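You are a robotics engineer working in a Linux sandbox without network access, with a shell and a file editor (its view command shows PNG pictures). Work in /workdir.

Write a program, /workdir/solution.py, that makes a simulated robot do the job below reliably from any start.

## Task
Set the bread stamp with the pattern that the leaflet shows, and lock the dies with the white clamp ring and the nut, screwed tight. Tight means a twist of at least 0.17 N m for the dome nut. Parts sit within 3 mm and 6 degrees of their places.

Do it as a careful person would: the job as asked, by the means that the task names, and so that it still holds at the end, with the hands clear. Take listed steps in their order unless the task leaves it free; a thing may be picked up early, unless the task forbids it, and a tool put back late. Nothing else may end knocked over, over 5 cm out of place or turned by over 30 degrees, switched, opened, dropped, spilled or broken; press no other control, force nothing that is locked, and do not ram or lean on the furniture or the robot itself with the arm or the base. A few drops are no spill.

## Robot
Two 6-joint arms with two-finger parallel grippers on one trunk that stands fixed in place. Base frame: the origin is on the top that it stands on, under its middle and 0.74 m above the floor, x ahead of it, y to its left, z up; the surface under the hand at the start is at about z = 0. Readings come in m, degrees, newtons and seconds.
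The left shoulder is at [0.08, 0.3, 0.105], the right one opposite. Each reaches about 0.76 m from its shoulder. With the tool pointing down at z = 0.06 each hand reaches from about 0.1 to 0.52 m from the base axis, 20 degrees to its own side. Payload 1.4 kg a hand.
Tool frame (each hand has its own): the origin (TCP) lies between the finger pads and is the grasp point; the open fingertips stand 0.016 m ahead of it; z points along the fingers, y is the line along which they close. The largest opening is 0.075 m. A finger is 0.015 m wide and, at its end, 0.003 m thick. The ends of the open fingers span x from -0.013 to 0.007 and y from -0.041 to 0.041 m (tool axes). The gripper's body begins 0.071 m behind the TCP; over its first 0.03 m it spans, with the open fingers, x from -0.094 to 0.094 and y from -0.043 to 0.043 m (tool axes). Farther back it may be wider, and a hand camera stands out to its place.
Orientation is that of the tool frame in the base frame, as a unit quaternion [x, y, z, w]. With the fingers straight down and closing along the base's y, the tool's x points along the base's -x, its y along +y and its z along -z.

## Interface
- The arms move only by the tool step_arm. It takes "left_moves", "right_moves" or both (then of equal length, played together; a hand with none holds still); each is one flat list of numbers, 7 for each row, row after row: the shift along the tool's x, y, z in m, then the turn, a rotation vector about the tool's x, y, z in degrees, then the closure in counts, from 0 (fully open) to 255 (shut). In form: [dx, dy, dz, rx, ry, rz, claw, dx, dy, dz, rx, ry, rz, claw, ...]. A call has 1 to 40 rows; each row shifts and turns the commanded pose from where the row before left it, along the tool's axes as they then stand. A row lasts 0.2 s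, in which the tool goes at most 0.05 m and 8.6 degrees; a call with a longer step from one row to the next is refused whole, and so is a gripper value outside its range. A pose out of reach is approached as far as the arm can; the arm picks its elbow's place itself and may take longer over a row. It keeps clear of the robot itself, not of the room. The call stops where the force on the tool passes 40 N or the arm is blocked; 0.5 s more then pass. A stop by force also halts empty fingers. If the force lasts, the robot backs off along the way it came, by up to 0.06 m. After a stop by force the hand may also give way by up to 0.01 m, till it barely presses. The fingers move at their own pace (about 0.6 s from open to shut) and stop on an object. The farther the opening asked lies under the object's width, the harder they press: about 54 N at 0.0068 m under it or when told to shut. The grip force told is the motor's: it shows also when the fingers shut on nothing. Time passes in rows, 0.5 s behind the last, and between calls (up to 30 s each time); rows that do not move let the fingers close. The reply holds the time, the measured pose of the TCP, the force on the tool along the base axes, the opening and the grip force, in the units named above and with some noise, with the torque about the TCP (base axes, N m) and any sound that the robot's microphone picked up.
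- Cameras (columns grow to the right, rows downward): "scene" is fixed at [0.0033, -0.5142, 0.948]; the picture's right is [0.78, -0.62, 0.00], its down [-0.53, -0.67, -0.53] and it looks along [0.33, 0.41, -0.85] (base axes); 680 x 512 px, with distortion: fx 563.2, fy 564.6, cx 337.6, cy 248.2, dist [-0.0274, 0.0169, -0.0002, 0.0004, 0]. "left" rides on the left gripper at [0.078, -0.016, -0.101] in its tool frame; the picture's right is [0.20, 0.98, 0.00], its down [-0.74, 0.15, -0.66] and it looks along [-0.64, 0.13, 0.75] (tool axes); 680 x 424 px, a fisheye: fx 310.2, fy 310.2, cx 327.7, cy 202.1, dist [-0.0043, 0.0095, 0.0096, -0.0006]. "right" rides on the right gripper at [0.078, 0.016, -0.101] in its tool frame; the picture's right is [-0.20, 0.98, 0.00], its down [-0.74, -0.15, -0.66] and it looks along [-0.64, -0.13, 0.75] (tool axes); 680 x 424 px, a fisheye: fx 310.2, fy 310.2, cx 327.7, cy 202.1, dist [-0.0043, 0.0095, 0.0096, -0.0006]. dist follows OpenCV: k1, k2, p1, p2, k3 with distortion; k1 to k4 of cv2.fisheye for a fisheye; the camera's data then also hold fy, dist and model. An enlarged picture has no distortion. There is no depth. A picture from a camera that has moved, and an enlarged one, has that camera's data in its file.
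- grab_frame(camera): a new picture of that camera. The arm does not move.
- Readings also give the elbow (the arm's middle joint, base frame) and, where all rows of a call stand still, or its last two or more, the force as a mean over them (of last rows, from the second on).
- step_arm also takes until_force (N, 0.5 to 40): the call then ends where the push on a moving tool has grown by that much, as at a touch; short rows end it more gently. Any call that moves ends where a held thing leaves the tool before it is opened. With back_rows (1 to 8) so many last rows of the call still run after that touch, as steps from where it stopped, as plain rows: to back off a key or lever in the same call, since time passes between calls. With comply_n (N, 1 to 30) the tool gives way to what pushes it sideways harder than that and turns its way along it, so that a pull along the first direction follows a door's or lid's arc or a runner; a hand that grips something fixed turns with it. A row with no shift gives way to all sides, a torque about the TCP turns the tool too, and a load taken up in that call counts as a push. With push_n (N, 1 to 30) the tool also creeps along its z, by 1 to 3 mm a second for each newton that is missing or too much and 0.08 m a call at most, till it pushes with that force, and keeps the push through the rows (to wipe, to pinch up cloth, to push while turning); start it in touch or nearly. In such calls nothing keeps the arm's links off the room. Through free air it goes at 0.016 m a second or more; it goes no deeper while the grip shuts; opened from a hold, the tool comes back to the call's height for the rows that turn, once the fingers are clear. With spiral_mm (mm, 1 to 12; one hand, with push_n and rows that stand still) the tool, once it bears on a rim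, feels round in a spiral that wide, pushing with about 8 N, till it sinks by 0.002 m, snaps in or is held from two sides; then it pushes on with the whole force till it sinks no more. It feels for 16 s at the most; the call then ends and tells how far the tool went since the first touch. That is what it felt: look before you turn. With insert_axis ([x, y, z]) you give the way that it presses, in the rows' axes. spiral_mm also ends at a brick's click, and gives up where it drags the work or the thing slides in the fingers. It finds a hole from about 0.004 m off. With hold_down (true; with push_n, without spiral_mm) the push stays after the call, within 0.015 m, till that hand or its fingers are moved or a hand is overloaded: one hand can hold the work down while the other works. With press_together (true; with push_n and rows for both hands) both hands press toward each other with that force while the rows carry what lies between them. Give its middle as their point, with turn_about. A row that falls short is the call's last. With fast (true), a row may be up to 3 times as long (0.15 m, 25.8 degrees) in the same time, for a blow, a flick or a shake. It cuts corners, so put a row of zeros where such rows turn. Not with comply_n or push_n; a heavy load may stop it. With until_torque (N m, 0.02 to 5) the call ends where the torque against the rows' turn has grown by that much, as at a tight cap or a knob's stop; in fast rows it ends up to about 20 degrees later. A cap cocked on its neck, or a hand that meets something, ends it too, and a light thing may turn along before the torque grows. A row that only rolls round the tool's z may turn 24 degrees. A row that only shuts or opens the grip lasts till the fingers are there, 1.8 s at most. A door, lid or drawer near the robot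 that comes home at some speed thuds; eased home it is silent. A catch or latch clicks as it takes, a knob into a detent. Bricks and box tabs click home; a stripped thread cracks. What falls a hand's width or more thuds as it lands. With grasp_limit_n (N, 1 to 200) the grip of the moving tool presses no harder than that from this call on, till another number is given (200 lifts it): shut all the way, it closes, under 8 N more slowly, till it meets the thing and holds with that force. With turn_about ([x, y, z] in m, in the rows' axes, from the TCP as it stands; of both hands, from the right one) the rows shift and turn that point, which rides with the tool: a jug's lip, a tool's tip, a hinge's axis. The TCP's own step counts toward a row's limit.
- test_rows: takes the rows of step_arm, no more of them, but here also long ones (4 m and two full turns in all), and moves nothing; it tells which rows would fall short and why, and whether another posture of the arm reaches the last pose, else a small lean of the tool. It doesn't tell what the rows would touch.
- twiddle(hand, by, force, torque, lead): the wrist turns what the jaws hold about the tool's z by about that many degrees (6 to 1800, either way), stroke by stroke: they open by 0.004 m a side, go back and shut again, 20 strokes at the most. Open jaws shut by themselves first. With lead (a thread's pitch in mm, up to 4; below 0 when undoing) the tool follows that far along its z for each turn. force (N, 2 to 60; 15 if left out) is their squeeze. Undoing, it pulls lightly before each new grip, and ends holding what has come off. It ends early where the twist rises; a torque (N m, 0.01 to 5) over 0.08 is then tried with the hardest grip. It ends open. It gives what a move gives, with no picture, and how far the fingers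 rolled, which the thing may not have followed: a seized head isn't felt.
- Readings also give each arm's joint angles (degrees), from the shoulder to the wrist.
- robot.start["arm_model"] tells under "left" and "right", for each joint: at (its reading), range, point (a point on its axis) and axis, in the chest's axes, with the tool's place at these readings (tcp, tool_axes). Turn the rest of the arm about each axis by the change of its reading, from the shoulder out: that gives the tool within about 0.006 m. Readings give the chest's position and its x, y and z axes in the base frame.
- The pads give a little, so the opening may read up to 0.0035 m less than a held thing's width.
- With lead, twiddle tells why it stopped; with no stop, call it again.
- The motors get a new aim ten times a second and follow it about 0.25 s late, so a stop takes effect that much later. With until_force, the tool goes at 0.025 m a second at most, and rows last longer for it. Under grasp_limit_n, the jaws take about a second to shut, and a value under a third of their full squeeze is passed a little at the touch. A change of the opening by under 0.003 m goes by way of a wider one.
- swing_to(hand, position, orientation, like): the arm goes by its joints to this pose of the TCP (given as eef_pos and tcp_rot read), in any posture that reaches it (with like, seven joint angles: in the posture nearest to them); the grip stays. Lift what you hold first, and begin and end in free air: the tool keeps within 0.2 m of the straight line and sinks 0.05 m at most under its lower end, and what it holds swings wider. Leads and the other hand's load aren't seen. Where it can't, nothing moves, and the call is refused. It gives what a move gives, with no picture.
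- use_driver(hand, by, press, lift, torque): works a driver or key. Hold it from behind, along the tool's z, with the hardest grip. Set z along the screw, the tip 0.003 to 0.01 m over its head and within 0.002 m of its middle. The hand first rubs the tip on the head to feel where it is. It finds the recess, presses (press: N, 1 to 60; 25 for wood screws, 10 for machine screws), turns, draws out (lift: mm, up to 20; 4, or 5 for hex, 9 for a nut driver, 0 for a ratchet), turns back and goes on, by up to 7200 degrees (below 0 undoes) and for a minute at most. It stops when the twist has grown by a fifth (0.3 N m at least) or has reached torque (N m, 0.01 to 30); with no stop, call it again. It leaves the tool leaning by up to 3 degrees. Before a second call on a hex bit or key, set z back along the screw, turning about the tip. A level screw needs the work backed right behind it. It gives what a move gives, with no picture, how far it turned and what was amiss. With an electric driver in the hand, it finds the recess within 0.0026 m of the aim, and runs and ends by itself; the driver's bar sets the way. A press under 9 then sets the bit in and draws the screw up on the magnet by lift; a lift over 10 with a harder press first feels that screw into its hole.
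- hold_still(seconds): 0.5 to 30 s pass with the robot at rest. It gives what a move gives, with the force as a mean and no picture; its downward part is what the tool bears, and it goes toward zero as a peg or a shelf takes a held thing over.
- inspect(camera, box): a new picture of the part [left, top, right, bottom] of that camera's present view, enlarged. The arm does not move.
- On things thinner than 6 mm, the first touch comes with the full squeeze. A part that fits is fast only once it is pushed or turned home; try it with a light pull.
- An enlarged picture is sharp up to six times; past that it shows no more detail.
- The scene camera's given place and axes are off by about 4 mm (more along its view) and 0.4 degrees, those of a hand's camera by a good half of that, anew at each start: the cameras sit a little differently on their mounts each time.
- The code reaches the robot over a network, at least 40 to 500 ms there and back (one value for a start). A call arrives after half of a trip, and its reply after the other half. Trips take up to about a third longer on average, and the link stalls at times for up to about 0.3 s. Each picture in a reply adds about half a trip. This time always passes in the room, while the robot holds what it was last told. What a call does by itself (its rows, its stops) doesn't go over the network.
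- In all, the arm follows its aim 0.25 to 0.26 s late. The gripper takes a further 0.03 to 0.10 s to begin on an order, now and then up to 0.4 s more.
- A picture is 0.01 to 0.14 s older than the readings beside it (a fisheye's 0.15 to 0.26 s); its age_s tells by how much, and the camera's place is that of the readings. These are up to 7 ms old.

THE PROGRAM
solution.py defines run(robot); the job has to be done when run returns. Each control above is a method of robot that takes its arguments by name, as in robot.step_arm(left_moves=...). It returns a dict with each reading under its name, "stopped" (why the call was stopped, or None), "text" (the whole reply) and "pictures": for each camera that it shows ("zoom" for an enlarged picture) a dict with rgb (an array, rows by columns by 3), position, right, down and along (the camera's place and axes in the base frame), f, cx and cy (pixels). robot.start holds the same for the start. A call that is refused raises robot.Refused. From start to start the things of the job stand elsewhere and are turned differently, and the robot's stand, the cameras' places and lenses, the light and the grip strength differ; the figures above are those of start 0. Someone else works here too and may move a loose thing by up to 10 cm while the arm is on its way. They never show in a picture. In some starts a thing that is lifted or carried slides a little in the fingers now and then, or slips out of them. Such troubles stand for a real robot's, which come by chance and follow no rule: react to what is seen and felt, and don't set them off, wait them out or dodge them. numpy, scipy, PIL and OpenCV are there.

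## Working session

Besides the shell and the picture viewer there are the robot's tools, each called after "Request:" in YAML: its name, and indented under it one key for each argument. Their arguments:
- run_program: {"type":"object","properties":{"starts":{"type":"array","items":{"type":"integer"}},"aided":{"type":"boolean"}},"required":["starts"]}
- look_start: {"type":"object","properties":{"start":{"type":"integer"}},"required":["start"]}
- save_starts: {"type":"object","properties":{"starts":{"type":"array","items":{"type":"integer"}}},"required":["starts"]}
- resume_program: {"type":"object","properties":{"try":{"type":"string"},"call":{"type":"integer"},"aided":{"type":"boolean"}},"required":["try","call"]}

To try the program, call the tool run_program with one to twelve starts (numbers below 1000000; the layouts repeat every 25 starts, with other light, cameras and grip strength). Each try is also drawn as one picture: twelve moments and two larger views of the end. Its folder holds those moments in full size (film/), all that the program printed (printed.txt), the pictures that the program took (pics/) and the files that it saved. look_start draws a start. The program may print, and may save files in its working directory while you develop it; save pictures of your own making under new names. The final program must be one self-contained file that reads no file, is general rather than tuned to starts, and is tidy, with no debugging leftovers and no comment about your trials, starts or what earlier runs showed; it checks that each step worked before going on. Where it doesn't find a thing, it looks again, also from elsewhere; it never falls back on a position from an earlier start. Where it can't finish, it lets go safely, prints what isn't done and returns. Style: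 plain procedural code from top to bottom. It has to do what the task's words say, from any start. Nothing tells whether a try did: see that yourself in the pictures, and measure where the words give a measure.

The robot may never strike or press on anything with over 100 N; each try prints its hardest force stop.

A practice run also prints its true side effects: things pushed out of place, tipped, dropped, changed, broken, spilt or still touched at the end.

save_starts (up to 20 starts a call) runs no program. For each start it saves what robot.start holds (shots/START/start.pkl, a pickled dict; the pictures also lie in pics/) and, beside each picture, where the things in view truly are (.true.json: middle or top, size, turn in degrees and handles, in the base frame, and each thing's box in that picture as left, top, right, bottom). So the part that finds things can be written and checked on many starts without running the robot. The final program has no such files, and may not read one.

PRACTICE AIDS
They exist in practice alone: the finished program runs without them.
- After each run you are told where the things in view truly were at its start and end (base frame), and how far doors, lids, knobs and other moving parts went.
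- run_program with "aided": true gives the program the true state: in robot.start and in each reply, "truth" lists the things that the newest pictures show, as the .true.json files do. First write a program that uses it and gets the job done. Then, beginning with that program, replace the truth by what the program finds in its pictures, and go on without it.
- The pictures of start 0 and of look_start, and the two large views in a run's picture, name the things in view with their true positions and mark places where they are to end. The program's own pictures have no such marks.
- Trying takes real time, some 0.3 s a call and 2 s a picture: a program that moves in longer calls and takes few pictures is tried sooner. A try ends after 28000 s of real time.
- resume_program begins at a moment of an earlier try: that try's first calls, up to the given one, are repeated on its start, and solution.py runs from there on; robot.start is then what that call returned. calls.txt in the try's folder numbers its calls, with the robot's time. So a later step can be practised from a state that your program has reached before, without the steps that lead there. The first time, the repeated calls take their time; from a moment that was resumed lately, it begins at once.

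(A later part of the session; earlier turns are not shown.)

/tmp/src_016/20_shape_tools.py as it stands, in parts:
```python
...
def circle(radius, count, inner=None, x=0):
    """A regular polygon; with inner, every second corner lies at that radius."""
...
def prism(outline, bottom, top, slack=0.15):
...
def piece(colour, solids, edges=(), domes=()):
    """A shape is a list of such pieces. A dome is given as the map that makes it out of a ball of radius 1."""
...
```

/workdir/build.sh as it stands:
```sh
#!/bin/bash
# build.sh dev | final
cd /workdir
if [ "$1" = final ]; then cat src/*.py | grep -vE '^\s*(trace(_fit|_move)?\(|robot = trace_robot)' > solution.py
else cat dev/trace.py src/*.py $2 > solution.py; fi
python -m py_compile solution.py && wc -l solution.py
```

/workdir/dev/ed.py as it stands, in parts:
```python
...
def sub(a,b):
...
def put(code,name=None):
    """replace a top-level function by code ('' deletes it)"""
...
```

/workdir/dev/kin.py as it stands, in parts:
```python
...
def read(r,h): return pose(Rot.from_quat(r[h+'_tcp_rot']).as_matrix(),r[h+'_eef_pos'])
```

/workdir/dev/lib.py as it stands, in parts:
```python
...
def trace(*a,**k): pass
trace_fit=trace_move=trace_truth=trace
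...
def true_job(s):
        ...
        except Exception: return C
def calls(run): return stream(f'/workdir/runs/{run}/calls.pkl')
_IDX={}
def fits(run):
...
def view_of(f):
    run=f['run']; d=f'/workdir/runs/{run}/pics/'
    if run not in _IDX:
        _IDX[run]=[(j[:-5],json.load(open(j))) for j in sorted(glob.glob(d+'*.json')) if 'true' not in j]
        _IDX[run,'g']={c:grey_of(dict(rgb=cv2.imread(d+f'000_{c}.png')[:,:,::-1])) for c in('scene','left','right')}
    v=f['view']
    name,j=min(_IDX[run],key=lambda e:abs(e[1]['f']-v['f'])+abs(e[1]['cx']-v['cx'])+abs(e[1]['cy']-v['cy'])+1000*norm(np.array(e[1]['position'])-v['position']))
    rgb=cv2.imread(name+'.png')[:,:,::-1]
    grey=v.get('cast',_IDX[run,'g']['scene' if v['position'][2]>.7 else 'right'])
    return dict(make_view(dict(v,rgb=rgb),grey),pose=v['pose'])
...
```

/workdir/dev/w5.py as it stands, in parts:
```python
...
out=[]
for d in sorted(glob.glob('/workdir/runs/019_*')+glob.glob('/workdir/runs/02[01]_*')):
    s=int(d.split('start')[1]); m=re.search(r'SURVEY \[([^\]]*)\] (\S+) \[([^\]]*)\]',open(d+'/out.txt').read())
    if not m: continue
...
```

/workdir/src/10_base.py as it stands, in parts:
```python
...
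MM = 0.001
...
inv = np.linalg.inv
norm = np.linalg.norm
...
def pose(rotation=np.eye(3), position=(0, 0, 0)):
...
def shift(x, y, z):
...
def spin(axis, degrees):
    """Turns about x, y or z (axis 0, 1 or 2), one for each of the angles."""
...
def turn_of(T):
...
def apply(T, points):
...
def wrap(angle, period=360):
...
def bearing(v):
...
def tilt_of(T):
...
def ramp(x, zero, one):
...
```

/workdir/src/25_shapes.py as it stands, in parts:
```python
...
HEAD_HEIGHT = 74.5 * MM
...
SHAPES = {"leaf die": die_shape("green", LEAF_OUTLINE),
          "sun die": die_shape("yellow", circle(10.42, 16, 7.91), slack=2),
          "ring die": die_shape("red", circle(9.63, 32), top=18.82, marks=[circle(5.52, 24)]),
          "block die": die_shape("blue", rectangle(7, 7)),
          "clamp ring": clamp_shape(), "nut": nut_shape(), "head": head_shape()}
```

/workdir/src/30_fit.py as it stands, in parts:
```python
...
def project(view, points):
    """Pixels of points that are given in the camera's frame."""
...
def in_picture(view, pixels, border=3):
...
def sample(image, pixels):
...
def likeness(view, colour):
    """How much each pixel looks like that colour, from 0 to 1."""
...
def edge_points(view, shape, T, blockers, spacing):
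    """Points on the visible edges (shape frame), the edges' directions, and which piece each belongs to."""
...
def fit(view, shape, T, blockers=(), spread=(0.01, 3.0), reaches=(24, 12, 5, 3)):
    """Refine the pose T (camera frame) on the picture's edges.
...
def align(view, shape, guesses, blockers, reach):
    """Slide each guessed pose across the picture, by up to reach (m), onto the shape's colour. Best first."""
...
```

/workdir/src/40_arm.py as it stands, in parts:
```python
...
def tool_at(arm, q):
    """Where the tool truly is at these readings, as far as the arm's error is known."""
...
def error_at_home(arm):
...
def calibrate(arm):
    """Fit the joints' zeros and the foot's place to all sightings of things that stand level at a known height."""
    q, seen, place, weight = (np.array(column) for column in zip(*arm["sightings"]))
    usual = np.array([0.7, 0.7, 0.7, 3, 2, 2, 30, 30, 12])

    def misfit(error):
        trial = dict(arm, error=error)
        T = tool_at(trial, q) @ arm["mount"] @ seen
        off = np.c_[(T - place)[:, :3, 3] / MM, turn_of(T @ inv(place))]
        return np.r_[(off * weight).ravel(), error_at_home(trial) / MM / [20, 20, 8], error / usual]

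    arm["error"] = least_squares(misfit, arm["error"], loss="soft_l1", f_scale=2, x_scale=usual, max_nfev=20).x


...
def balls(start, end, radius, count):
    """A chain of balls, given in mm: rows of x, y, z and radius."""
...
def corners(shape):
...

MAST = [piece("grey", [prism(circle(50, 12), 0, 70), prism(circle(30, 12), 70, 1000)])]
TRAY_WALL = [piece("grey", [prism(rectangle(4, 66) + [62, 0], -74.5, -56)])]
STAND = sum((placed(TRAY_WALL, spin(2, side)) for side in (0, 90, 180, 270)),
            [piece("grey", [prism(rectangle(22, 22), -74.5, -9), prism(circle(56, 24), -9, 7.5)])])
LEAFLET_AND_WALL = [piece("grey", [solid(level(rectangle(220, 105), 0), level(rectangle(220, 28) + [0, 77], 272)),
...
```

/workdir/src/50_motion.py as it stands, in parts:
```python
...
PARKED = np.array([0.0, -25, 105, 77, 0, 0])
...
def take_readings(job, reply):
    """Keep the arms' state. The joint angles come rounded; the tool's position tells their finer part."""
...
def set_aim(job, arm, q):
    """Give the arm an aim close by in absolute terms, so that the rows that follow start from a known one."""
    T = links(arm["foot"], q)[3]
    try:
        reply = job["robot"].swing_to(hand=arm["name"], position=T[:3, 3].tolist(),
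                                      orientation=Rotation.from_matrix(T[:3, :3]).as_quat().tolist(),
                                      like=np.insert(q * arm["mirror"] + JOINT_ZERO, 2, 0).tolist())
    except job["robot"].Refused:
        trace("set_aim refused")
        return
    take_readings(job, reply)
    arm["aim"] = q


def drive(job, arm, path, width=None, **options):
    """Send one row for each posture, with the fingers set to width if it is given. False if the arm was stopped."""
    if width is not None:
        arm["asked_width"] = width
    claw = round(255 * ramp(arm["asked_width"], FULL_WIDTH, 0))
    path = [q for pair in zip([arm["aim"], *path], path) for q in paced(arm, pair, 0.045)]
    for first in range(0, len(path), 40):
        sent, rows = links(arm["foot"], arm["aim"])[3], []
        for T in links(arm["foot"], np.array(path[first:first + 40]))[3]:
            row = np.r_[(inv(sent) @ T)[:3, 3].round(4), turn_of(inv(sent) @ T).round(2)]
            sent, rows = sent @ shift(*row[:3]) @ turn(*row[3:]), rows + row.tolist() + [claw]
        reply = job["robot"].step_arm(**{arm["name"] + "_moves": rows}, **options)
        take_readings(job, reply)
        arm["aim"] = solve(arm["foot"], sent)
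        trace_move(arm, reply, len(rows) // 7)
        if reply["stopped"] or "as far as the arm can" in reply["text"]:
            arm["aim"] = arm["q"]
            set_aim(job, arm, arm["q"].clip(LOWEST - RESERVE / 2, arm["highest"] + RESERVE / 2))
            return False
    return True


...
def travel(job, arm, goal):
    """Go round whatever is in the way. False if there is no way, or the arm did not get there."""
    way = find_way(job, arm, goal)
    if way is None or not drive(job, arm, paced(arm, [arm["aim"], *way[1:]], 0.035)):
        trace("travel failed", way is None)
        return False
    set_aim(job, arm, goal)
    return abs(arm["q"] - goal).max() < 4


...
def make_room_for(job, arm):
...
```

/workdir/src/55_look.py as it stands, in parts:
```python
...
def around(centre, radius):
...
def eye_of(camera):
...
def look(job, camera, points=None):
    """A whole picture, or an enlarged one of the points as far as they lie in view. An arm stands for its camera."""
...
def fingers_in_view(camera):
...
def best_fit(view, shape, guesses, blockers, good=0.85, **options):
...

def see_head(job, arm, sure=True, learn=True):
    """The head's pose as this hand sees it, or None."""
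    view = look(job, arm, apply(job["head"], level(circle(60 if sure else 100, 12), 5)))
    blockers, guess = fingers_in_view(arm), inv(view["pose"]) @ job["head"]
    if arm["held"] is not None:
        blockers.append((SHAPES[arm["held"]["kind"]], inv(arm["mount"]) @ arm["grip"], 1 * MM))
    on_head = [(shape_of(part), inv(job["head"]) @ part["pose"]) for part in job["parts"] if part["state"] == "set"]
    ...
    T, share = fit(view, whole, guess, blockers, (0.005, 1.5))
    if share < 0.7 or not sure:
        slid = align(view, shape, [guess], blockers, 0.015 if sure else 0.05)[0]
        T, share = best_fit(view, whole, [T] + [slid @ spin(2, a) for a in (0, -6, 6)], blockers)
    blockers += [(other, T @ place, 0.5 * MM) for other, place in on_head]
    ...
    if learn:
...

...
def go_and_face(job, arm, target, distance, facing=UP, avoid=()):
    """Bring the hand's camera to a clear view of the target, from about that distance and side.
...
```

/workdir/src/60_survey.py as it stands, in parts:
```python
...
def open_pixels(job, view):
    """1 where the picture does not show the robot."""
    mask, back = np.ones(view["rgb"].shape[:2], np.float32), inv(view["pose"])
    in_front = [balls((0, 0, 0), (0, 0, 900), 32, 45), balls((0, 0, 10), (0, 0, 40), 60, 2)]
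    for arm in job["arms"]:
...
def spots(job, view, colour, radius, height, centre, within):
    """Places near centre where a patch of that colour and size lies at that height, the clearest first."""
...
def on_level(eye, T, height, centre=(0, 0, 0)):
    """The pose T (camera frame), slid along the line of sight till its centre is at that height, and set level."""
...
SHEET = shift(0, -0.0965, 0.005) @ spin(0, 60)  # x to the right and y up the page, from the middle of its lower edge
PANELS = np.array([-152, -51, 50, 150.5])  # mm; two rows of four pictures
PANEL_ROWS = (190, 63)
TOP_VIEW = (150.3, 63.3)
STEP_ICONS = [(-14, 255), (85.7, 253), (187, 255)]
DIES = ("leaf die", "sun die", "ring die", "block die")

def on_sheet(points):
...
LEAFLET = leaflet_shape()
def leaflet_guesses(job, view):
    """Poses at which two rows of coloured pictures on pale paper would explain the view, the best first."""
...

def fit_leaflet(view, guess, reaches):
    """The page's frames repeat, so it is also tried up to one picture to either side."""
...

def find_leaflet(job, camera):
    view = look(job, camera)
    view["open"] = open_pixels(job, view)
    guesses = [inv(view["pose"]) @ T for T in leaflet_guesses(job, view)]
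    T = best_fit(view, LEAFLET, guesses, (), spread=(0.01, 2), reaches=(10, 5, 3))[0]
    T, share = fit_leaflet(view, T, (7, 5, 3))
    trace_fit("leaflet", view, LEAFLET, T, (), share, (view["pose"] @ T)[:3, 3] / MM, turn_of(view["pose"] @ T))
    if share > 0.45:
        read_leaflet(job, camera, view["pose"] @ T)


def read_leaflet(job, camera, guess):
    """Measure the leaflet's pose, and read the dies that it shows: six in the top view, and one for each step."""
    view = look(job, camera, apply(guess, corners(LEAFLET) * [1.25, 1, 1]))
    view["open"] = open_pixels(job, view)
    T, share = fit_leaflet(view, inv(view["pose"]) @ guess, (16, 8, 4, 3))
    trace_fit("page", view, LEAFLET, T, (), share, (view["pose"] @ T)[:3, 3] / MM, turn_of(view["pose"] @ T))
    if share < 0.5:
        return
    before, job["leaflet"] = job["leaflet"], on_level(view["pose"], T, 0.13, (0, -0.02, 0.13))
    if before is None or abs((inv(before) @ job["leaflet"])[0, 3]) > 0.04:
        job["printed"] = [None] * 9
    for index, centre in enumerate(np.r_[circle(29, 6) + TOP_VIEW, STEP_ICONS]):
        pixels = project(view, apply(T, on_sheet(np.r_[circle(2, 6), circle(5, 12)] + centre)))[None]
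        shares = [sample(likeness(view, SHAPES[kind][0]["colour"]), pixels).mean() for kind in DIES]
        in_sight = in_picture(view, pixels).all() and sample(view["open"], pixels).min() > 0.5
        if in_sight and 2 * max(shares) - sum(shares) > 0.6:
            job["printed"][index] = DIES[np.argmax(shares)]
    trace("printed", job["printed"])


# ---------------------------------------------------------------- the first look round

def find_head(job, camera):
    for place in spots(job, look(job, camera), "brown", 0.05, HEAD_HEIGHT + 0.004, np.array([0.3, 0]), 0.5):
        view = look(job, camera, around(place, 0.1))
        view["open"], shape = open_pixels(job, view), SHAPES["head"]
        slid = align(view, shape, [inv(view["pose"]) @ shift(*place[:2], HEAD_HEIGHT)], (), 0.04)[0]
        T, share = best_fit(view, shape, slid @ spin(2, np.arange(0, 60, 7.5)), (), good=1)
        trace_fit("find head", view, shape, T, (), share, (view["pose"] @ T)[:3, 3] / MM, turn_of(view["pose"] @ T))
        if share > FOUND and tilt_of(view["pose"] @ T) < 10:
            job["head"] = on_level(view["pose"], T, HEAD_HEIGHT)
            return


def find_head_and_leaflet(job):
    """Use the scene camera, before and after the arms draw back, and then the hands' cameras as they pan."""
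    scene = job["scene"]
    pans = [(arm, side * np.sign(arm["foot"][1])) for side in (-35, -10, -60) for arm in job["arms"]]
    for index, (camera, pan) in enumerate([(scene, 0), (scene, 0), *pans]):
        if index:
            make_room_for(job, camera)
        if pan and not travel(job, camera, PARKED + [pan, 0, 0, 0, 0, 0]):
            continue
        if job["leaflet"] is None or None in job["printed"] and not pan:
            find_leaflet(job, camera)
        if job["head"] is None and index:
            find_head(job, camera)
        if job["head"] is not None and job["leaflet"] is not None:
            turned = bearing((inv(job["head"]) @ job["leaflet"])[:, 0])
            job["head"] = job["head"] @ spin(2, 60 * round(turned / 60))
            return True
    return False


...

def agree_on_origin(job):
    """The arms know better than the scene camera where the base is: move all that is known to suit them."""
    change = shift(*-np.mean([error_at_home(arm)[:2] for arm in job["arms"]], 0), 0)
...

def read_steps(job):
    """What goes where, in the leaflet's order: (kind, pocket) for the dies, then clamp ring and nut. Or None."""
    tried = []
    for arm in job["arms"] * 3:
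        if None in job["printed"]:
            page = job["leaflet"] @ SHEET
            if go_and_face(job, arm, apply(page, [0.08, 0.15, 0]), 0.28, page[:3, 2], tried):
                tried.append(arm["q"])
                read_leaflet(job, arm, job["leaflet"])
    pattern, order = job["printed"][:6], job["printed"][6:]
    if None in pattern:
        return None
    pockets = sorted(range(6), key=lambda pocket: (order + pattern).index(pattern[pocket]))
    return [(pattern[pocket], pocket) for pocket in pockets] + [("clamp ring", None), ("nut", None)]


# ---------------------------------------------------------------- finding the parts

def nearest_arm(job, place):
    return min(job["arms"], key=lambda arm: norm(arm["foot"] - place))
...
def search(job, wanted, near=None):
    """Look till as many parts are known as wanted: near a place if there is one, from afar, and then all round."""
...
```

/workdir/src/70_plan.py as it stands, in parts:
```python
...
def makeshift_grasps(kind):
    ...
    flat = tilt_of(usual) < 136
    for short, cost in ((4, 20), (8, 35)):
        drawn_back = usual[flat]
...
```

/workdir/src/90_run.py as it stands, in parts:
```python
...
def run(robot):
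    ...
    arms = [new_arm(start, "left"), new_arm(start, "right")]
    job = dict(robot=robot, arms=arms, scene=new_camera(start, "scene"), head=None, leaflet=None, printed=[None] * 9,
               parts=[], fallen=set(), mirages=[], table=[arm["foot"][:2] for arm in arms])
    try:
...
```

View /workdir/dev/a.jpg

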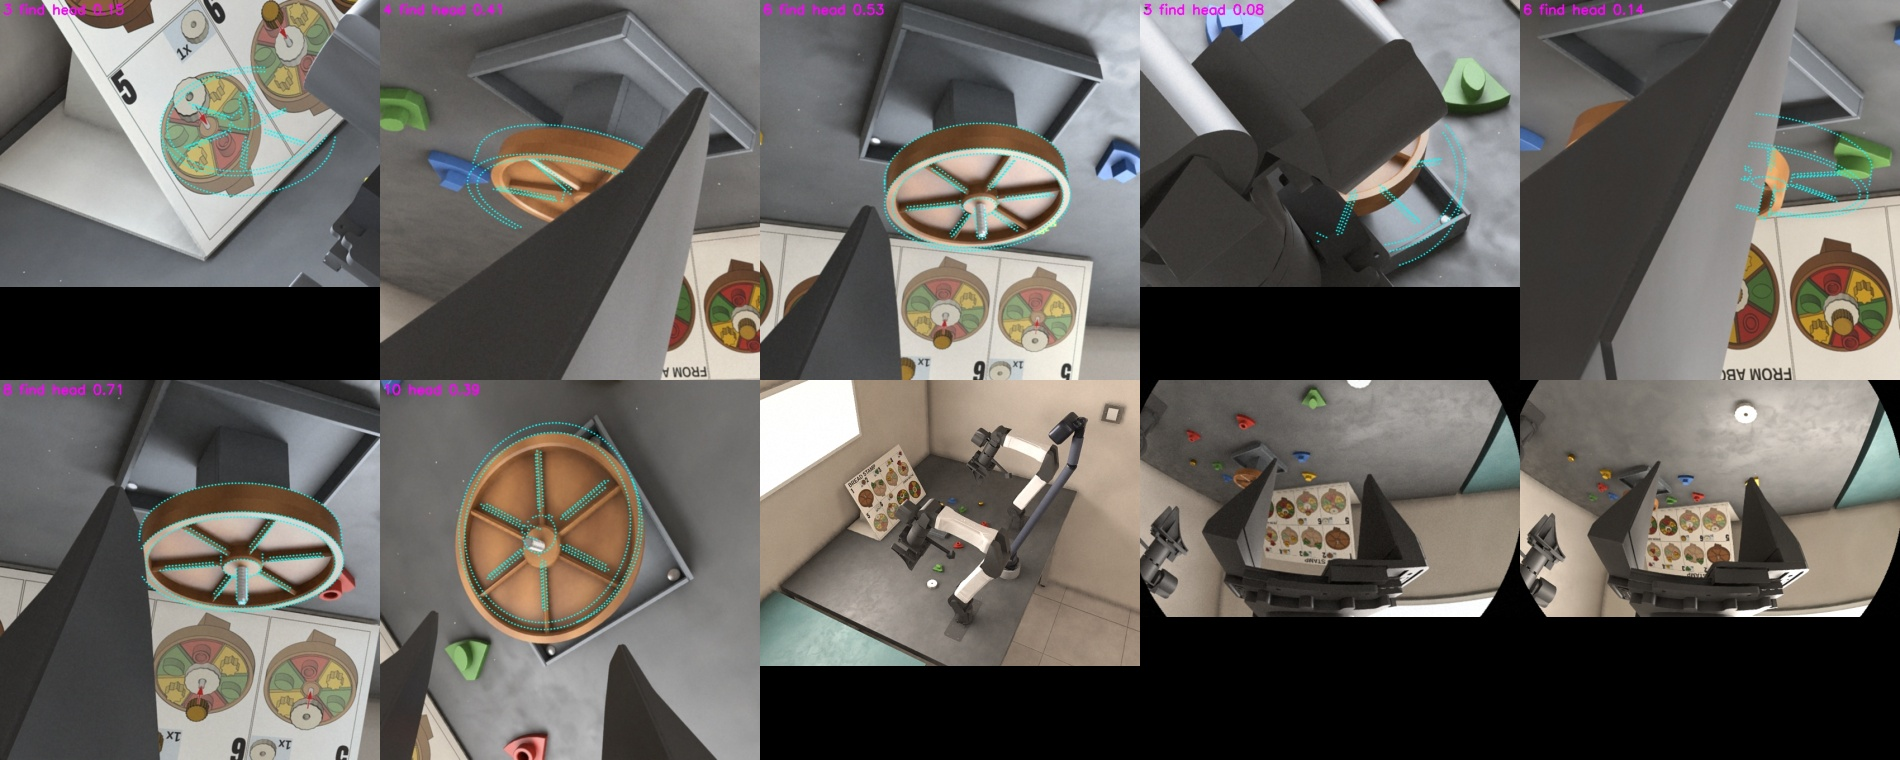

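```bash
cd /workdir/dev && cp -r ../src snap/src_021 && cat > e.py <<'E'
from ed import *
sub('for short, cost in ((4, 20), (8, 35)):','for short, cost in ((3, 20), (5.5, 40)):')
sub('''MAST = [piece("grey", [prism(circle(50, 12), 0, 70), prism(circle(30, 12), 70, 1000)])]
''','''MAST = [piece("grey", [prism(circle(50, 12), 0, 70), prism(circle(30, 12), 70, 1000)])]
MAST_BALLS = np.r_[balls((0, 0, 10), (0, 0, 40), 60, 2), balls((0, 0, 75), (-160, 0, 549), 25, 50),
                   balls((-160, 0, 549), (-160, 0, 690), 25, 15), balls((-121, -40, 679), (-121, 40, 679), 42, 5)]
''')
sub('in_front = [balls((0, 0, 0), (0, 0, 900), 32, 45), balls((0, 0, 10), (0, 0, 40), 60, 2)]','in_front = [MAST_BALLS]')
sub('''    arm["error"] = least_squares(misfit, arm["error"], loss="soft_l1", f_scale=2, x_scale=usual, max_nfev=20).x
''','''    best = least_squares(misfit, arm["error"], loss="soft_l1", f_scale=2, x_scale=usual, max_nfev=20)
    arm.update(error=best.x, misfit=best.cost)
''')
sub('''def see_head(job, arm, sure=True, learn=True):
''','''def seek_head(view, guess, blockers):
    """Fit the bare head from a guess that may be some centimetres off and turned any way."""
    guesses = [pose(guess[:3, :3], guess[:3, 3] * stretch) for stretch in np.geomspace(0.82, 1.22, 15)]
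    slid = align(view, SHAPES["head"], guesses, blockers, 0.05)[0]
    return best_fit(view, SHAPES["head"], slid @ spin(2, np.arange(-30, 30, 7.5)), blockers, good=1)


def see_head(job, arm, sure=True, learn=True):
''')
sub('''    if share < 0.7 or not sure:
        slid = align(view, shape, [guess], blockers, 0.015 if sure else 0.05)[0]
''','''    if not sure:
        T, share = seek_head(view, guess, blockers)
    elif share < 0.7:
        slid = align(view, shape, [guess], blockers, 0.015)[0]
''')
sub('''STEP_ICONS = [(-14, 255), (85.7, 253), (187, 255)]
''','''PRINTED_DIES = np.r_[circle(29, 6) + TOP_VIEW, [(-14, 255), (85.7, 253), (187, 255)]]  # the top view's, then the steps'
''')
put('''
def pictures_seen(view, T):
    """How many of the page's pictures show where the pose T has them, less those that should and do not."""
    marks = np.r_[circle(27, 12), [(-42, -45), (42, -45), (-45, 32), (45, 32)]]
    pixels = project(view, apply(T, [on_sheet(marks + (x, y)) for x in PANELS for y in PANEL_ROWS]))
    picture, paper = np.split(sample(view["hsv"], pixels)[..., 1], [12], 1)
    in_sight = (sample(view["open"], pixels) * in_picture(view, pixels))[:, :12]
    return ((2 * ramp(picture - np.median(paper, 1, keepdims=True), 0.04, 0.12) - 1) * in_sight).mean(1).sum()


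def fit_leaflet(view, guesses, reaches):
    """The leaflet's pose (camera frame) and a score for it. The frames repeat, so the pictures settle which is which."""
    found = []
    for guess in guesses:
        T = fit(view, LEAFLET, guess, (), (0.01, 2), reaches)[0]
        T = max((T @ shift(0.1007 * k, 0, 0) for k in range(-2, 3)),
                key=lambda other: pictures_seen(view, other) - 4 * norm((other - guess)[:3, 3]))
        T, share = fit(view, LEAFLET, T, (), (0.01, 2), reaches[-3:])
        found.append((T, pictures_seen(view, T) * ramp(share, 0.35, 1)))
    return max(found, key=lambda result: result[1])
''','fit_leaflet')
put('''
def find_leaflet(job, camera):
    view = look(job, camera)
    view["open"] = open_pixels(job, view)
    T, score = fit_leaflet(view, inv(view["pose"]) @ leaflet_guesses(job, view), (10, 7, 5, 3))
    trace_fit("leaflet", view, LEAFLET, T, (), score, (view["pose"] @ T)[:3, 3] / MM, turn_of(view["pose"] @ T))
    if score > 0.4:
        read_leaflet(job, camera, view["pose"] @ T)
''')
put('''
def read_leaflet(job, camera, guess):
    """Measure the leaflet's pose and read the dies that it shows. False if the picture does not bear it out."""
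    view = look(job, camera, apply(guess, corners(LEAFLET) * [1.25, 1, 1]))
    view["open"] = open_pixels(job, view)
    guesses = [inv(view["pose"]) @ guess @ shift(*aside) for aside in [(0, 0, 0), *around(0, 0.02), *around(0, 0.04)]]
    T, score = fit_leaflet(view, guesses, (24, 16, 8, 4, 3))
    trace_fit("page", view, LEAFLET, T, (), score, (view["pose"] @ T)[:3, 3] / MM, turn_of(view["pose"] @ T))
    place = on_level(view["pose"], T, 0.13, (0, -0.02, 0.13))
    as_before = job["leaflet"] is not None and abs((inv(job["leaflet"]) @ place)[0, 3]) < 0.05
    if score < max(0.8, job["leaflet_score"] * (not as_before)):
        return False
    job.update(leaflet=place, leaflet_score=max(score, job["leaflet_score"]),
               printed=job["printed"] if as_before else [None] * 9)
    for index, centre in enumerate(PRINTED_DIES):
        pixels = project(view, apply(T, on_sheet(np.r_[circle(2, 6), circle(5, 12)] + centre)))[None]
        shares = [sample(likeness(view, SHAPES[kind][0]["colour"]), pixels).mean() for kind in DIES]
        in_sight = in_picture(view, pixels).all() and sample(view["open"], pixels).min() > 0.5
        if in_sight and 2 * max(shares) - sum(shares) > 0.6 and job["printed"][index] is None:
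            job["printed"][index] = DIES[np.argmax(shares)]
    trace("printed", job["printed"])
    return True
''')
put('''
def find_head(job, camera):
    for place in spots(job, look(job, camera), "brown", 0.05, HEAD_HEIGHT + 0.004, np.array([0.3, 0]), 0.5):
        view, shape = look(job, camera, around(place, 0.1)), SHAPES["head"]
        masked = dict(view, open=open_pixels(job, view))
        T, share = seek_head(masked, inv(view["pose"]) @ shift(*place[:2], HEAD_HEIGHT), fingers_in_view(camera))
        visible, whole = (len(edge_points(picture, shape, T, (), 6)[0]) for picture in (masked, view))
        trace_fit("find head", masked, shape, T, (), share, (view["pose"] @ T)[:3, 3] / MM, turn_of(view["pose"] @ T), visible, whole)
        if share > 0.6 and visible > 0.5 * whole and tilt_of(view["pose"] @ T) < 10:
            job.update(head=on_level(view["pose"], T, HEAD_HEIGHT), head_found_by=camera)
            return
''')
put('''
def find_head_and_leaflet(job):
    """Use the scene camera, before and after the arms draw back, and then the hands' cameras too as they pan."""
    scene = job["scene"]
    find_leaflet(job, scene)
    pans = [(arm, side * np.sign(arm["foot"][1])) for side in (-35, -60, -10) for arm in job["arms"]]
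    for mover, pan in [(scene, 0), *pans]:
        make_room_for(job, mover)
        if pan and not travel(job, mover, PARKED + [pan, 0, 0, -22, 0, 0]):
            continue
        for camera in [scene, mover] if pan else [scene]:
            if job["leaflet_score"] < (1.5 if pan else 4):
                find_leaflet(job, camera)
            if job["head"] is None:
                find_head(job, camera)
        if job["head"] is not None and job["leaflet_score"] >= 1.5:
            break
    return job["head"] is not None and job["leaflet"] is not None
''')
put('''
def move_head(job, T):
    """Take the head to stand at T, and learn the arms' errors anew. Returns how badly that suits what they saw."""
    job["head"] = T
    for arm in job["arms"]:
        arm["sightings"] = [(q, seen @ nearest_sixth(tool_at(arm, q) @ arm["mount"] @ seen, T), T, weight)
                            for q, seen, _, weight in arm["sightings"]]
        calibrate(arm)
    return sum(arm["misfit"] for arm in job["arms"])


def nearest_sixth(head, other):
    """The turn by whole pockets that best lines the head's x up with that of the other pose."""
    return spin(2, 60 * round(bearing((inv(head) @ other)[:, 0]) / 60))


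def locate_head(job):
    """The two arms know better than one camera where the head stands. Its first pocket lies as on the leaflet."""
    first = job["head"] @ nearest_sixth(job["head"], job["leaflet"])
    turned = min(range(-30, 30), key=lambda angle: min(angle ** 2 / 2, 1.5) + move_head(job, first @ spin(2, angle)))
    move_head(job, first @ spin(2, turned))
    change = shift(*-np.mean([error_at_home(arm)[:2] for arm in job["arms"]], 0), 0)
    move_head(job, change @ job["head"] @ nearest_sixth(job["head"], job["leaflet"]))
    if job["head_found_by"] is job["scene"]:
        job["scene"]["pose"] = change @ job["scene"]["pose"]
    trace("located", turned, change[:2, 3] / MM, *(arm["error"] for arm in job["arms"]))
''','agree_on_origin')
put('''
def read_steps(job):
    """What goes where, in the leaflet's order: (kind, pocket) for the dies, then clamp ring and nut. Or None."""
    tried, checked = [], False
    for arm in sorted(job["arms"], key=lambda arm: (inv(job["leaflet"]) @ shift(*arm["foot"]))[1, 3]) * 4:
        unread = [centre for centre, kind in zip(PRINTED_DIES, job["printed"]) if kind is None]
        if checked and not unread:
            break
        target = apply(job["leaflet"], on_sheet(unread or [(0, 230)])[0])
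        if go_and_face(job, arm, target, 0.33, (job["leaflet"] @ SHEET)[:3, 2], tried):
            tried.append(arm["q"])
            checked |= read_leaflet(job, arm, job["leaflet"])
    pattern, order = job["printed"][:6], job["printed"][6:]
    if None in pattern or order.count(None) > 1:
        return None
    order = [kind or min(pattern, key=order.count) for kind in order]
    pockets = sorted(range(6), key=lambda pocket: (order + pattern).index(pattern[pocket]))
    return [(pattern[pocket], pocket) for pocket in pockets] + [("clamp ring", None), ("nut", None)]
''')
sub('    agree_on_origin(job)\n','    locate_head(job)\n')
sub('''head=None, leaflet=None, printed=[None] * 9,
               parts=[],''','''head=None, leaflet=None, leaflet_score=0,
               printed=[None] * 9, parts=[],''')
E
python e.py; cat > s3.py <<'E'
# offline replay of the leaflet fits of earlier runs:  s3.py PART OF [glob]
from lib import *
import lib,re
def arms_at(run,C,n):
    job=true_job(int(run.split('start')[1])%25); true=job['leaflet']
    for a in job['arms']: a['mirror']=1 if a['name']=='right' else np.array([-1,1,1,1,-1,-1])
    for c in C:
        if c[0]<n and c[1] in('step_arm','swing_to'): last=c[3]; take_readings(job,last)
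    job.update(leaflet=None,leaflet_score=0,printed=[None]*9,parts=[]); return job,true
got={}
def tf(tag,view,shape,T,b,score,*m): got.update(T=T,score=score)
lib.trace_fit=tf; rl=lib.read_leaflet
runs=sorted(sum((glob.glob('/workdir/runs/'+g) for g in (sys.argv[3:] or ['019_*','02[01]_*'])),[]))
for d in runs[int(sys.argv[1])::int(sys.argv[2])]:
    run=os.path.basename(d); C=calls(run)[:90]; out=[]
    for f in fits(run)[:30]:
        if f['tag'] not in('leaflet','page'): continue
        v=view_of(f); job,true=arms_at(run,C,f['call']); lib.look=lambda *a:v; hand=v['position'][2]<.7; t0=time.time()
        if hand:
            a=min(job['arms'],key=lambda a:norm((eye_of(a)-v['pose'])[:3,3])); a['error'][6:]=(v['pose']-eye_of(a))[:3,3]*1000
        if f['tag']=='leaflet': lib.read_leaflet=lambda *a:0; find_leaflet(job,None)
        else: rl(job,None,true@shift(.015,-.02,0) if hand else v['pose']@f['T'])
        e=(inv(true)@on_level(v['pose'],got['T'],.13,(0,-.02,.13)))[:2,3]*1000
        out.append(f"{'H' if hand else ''}{f['tag'][0]} {got['score']:.1f} ({e[0]:.0f},{e[1]:.0f})"+(''.join((k or '-')[0] for k in job['printed']).replace('lsrlsrlsr','') if f['tag']=='page' else ''))
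    print(run[9:],' '.join(out),f'{time.time()-t0:.0f}s',flush=True)
E
(python s3.py 0 2 > /tmp/a.txt 2>&1 & python s3.py 1 2 > /tmp/b.txt 2>&1; wait); cat /tmp/a.txt /tmp/b.txt
```

```text
102 l 4.8 (11,-6) p 6.8 (10,-2) 1s
105 l 5.7 (-1,6) p 7.0 (2,8)lsrlsrl-- l 5.6 (-1,6) p 7.0 (-0,8)lsrlsrl-- Hp 4.8 (-2,5) 1s
110 l 4.1 (9,5) p 5.4 (4,2) 1s
203 l 5.9 (-5,22) p 6.9 (-3,21) 1s
209 l 5.1 (1,-10) p 7.1 (1,-8) l 4.6 (-6,-10) p 6.8 (1,-8) Hp 4.9 (-2,7) 1s
219 l 5.1 (7,-7) p 7.3 (5,-8) 1s
105 l 5.7 (-1,6) p 7.0 (2,8)lsrlsrl-- l 5.6 (-1,6) p 6.9 (-0,8)lsrlsrl-- Hp 4.7 (-2,6) 1s
207 l 2.1 (6,2) l 0.7 (-101,-4) Hl 5.2 (10,1) Hp 5.9 (11,1)-srlsrlsr 1s
211 l 4.5 (-6,19) p 6.2 (-9,18)-srls-lsr l 3.9 (-6,19) p 7.2 (-9,18) 1s
214 l 4.7 (1,10) p 6.9 (-0,9) 1s
217 Hl 2.3 (3,-7) Hp 3.1 (-3,-8) 1s
220 l 5.9 (7,4) p 7.3 (5,5) 1s
223 l 5.6 (9,15) p 6.7 (10,12) 1s
225 l 4.6 (4,-4) p 5.5 (2,-6) 1s
230 l 5.8 (16,19) p 7.1 (13,16) 1s
233 Hl 1.8 (10,9) Hp 2.3 (8,3)ls-lsrlsr 1s
240 l 5.1 (6,7) p 6.9 (8,4) 1s
243 l 3.7 (2,3) p 5.2 (-2,0) 1s
104 l 3.9 (8,-3) p 5.9 (7,-0) 1s
108 l 3.1 (12,19) p 3.4 (7,17)------l-- l 2.4 (2,18) p 4.5 (5,14)------l-- Hp 4.1 (2,7) 1s
201 l 2.8 (-3,1) p 3.4 (-5,2)----s-l-r l 0.5 (-223,139) p 1.4 (-4,2)ls--s-l-r 1s
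206 l 5.5 (-8,21) p 6.5 (-7,17) 1s
213 l 2.0 (-10,-4) p 2.9 (-10,-0)lsrlsr-s- l 0.5 (-10,-2) p 7.1 (-12,-0)lsrlsrls- Hp 5.3 (-1,5) 1s
221 l 3.9 (-1,3) p 5.5 (1,6)----s-l-- l 3.2 (-1,7) p 6.9 (1,5)lsrlsrls- Hp 6.1 (-11,23)lsrlsrls- Hp 6.7 (-1,8)lsrlsr-s- Hp 4.6 (-6,4)-sr---ls- Hp 2.4 (-2,-1)-------s- Hp 5.2 (-2,6)lsrlsr-sr Hp 6.3 (-5,10)lsrlsrl-r 1s
200 l 5.0 (9,0) p 7.0 (6,-1) 1s
209 l 5.1 (1,-10) p 7.1 (1,-8) l 4.6 (-6,-10) p 6.8 (1,-8) Hp 4.5 (1,9) 1s
212 Hl 4.0 (13,15) Hp 5.5 (13,7) 1s
215 l 4.7 (-5,12) p 6.4 (-2,9) 1s
218 l 5.9 (-5,-1) p 6.9 (-8,1)lsrlsrls- l 5.9 (-5,-1) p 6.9 (-8,1)lsrlsrls- Hp 3.8 (-3,8)lsrlsrl-r 1s
222 l 4.3 (15,5) p 6.6 (11,2) 1s
224 l 3.6 (0,-17) p 4.8 (-1,-14) 1s
226 l 1.5 (-3,6) p 0.4 (199,11)--------- l 0.6 (-4,4) p 1.9 (-5,9)lsrlsr-s- Hp 6.3 (-11,12)lsrlsrls- Hp 6.5 (-3,1)lsrlsr-s- Hp 5.6 (-9,17)-srlsrlsr Hp 2.9 (-2,20)-------s- Hp 2.8 (6,19)------l-- Hp 4.7 (-6,21)------ls- 2s
232 l 2.4 (9,3) p 2.9 (12,1)----sr-s- l 0.7 (8,-4) p 0.9 (13,3)l---sr-s- Hp 4.9 (7,5) 1s
234 l 4.8 (12,11) p 7.1 (12,14) l 4.8 (15,18) p 7.0 (12,14) Hp 1.7 (-25,-10)lsrlsrls- Hp 2.8 (-35,-13) Hp 4.0 (-17,24)lsrlsrls- Hp 0.3 (-32,-11)--------- Hp 0.1 (-91,0)--------- Hp 1.1 (-29,-22)lsrlsrls- 1s
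241 l 5.3 (10,17) p 7.1 (8,21) 1s
246 l 3.9 (6,-6) p 5.2 (2,-6)---ls-ls- l 3.1 (5,-6) p 6.5 (4,-7) 1s
```

```bash
cd /workdir && cat > dev/eD.py <<'E'


def set_part(job, kind, pocket):
    trace("PARTS", repr([(p["kind"], (p["pose"][:2, 3] * 1000).round().tolist()) for p in job["parts"]]))
    return None
E
cat dev/eD.py > dev/eE.py; cat >> dev/eE.py <<'E'


_fl, _fh, _scan = find_leaflet, find_head, scan
def find_leaflet(job, camera):
    if camera["name"] != "scene": _fl(job, camera)
def find_head(job, camera):
    if camera["name"] != "scene": _fh(job, camera)
def scan(job, camera, wanted):
    if camera["name"] != "scene": _scan(job, camera, wanted)
E
cat > dev/sv.py <<'E'
from lib import *
import re
for d in sorted(glob.glob(f'/workdir/runs/{sys.argv[1]}_*')):
    s=int(d.split('start')[1]); t=open(d+'/out.txt').read(); m=re.search(r'(\d+)s\] SURVEY \[([^\]]*)\] (\S+) \[([^\]]*)\] (\d+)',t)
    t0=t[:m.start()] if m else t
    sc=lambda tag:','.join(re.findall(r'fit#\d+ '+tag+r' (\S+)',t0)).replace('0.','.')
    o=f"{s} L {sc('leaflet')} P {sc('page')} F {sc('find head')} H {sc('head')}"
    if m:
        j=true_job(s%25); h=np.array(m.group(2).split(),float); l=np.array(m.group(4).split(),float)
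        o+=f" | {m.group(1)}s yaw {wrap(float(m.group(3))-bearing(j['head'][:,0])):.0f} head {norm(h[:2]-j['head'][:2,3]*1000):.0f} leaf {(j['leaflet'][:2,:2].T@(l[:2]-j['leaflet'][:2,3]*1000)).round().astype(int).tolist()} n {m.group(5)}"
        p=re.search(r'PARTS (.*)',t)
        if p: o+=' worst %d'%max(min(norm(q['pose'][:2,3]*1000-xy) for q in j['parts'] if q['kind']==k) for k,xy in eval(p.group(1)))
    else: o+=' '+t.strip().split('\n')[-1]
    print(o, 'tf',t.count('travel failed'))
E
./build.sh dev dev/eE.py
```

```text
1922 solution.py
```

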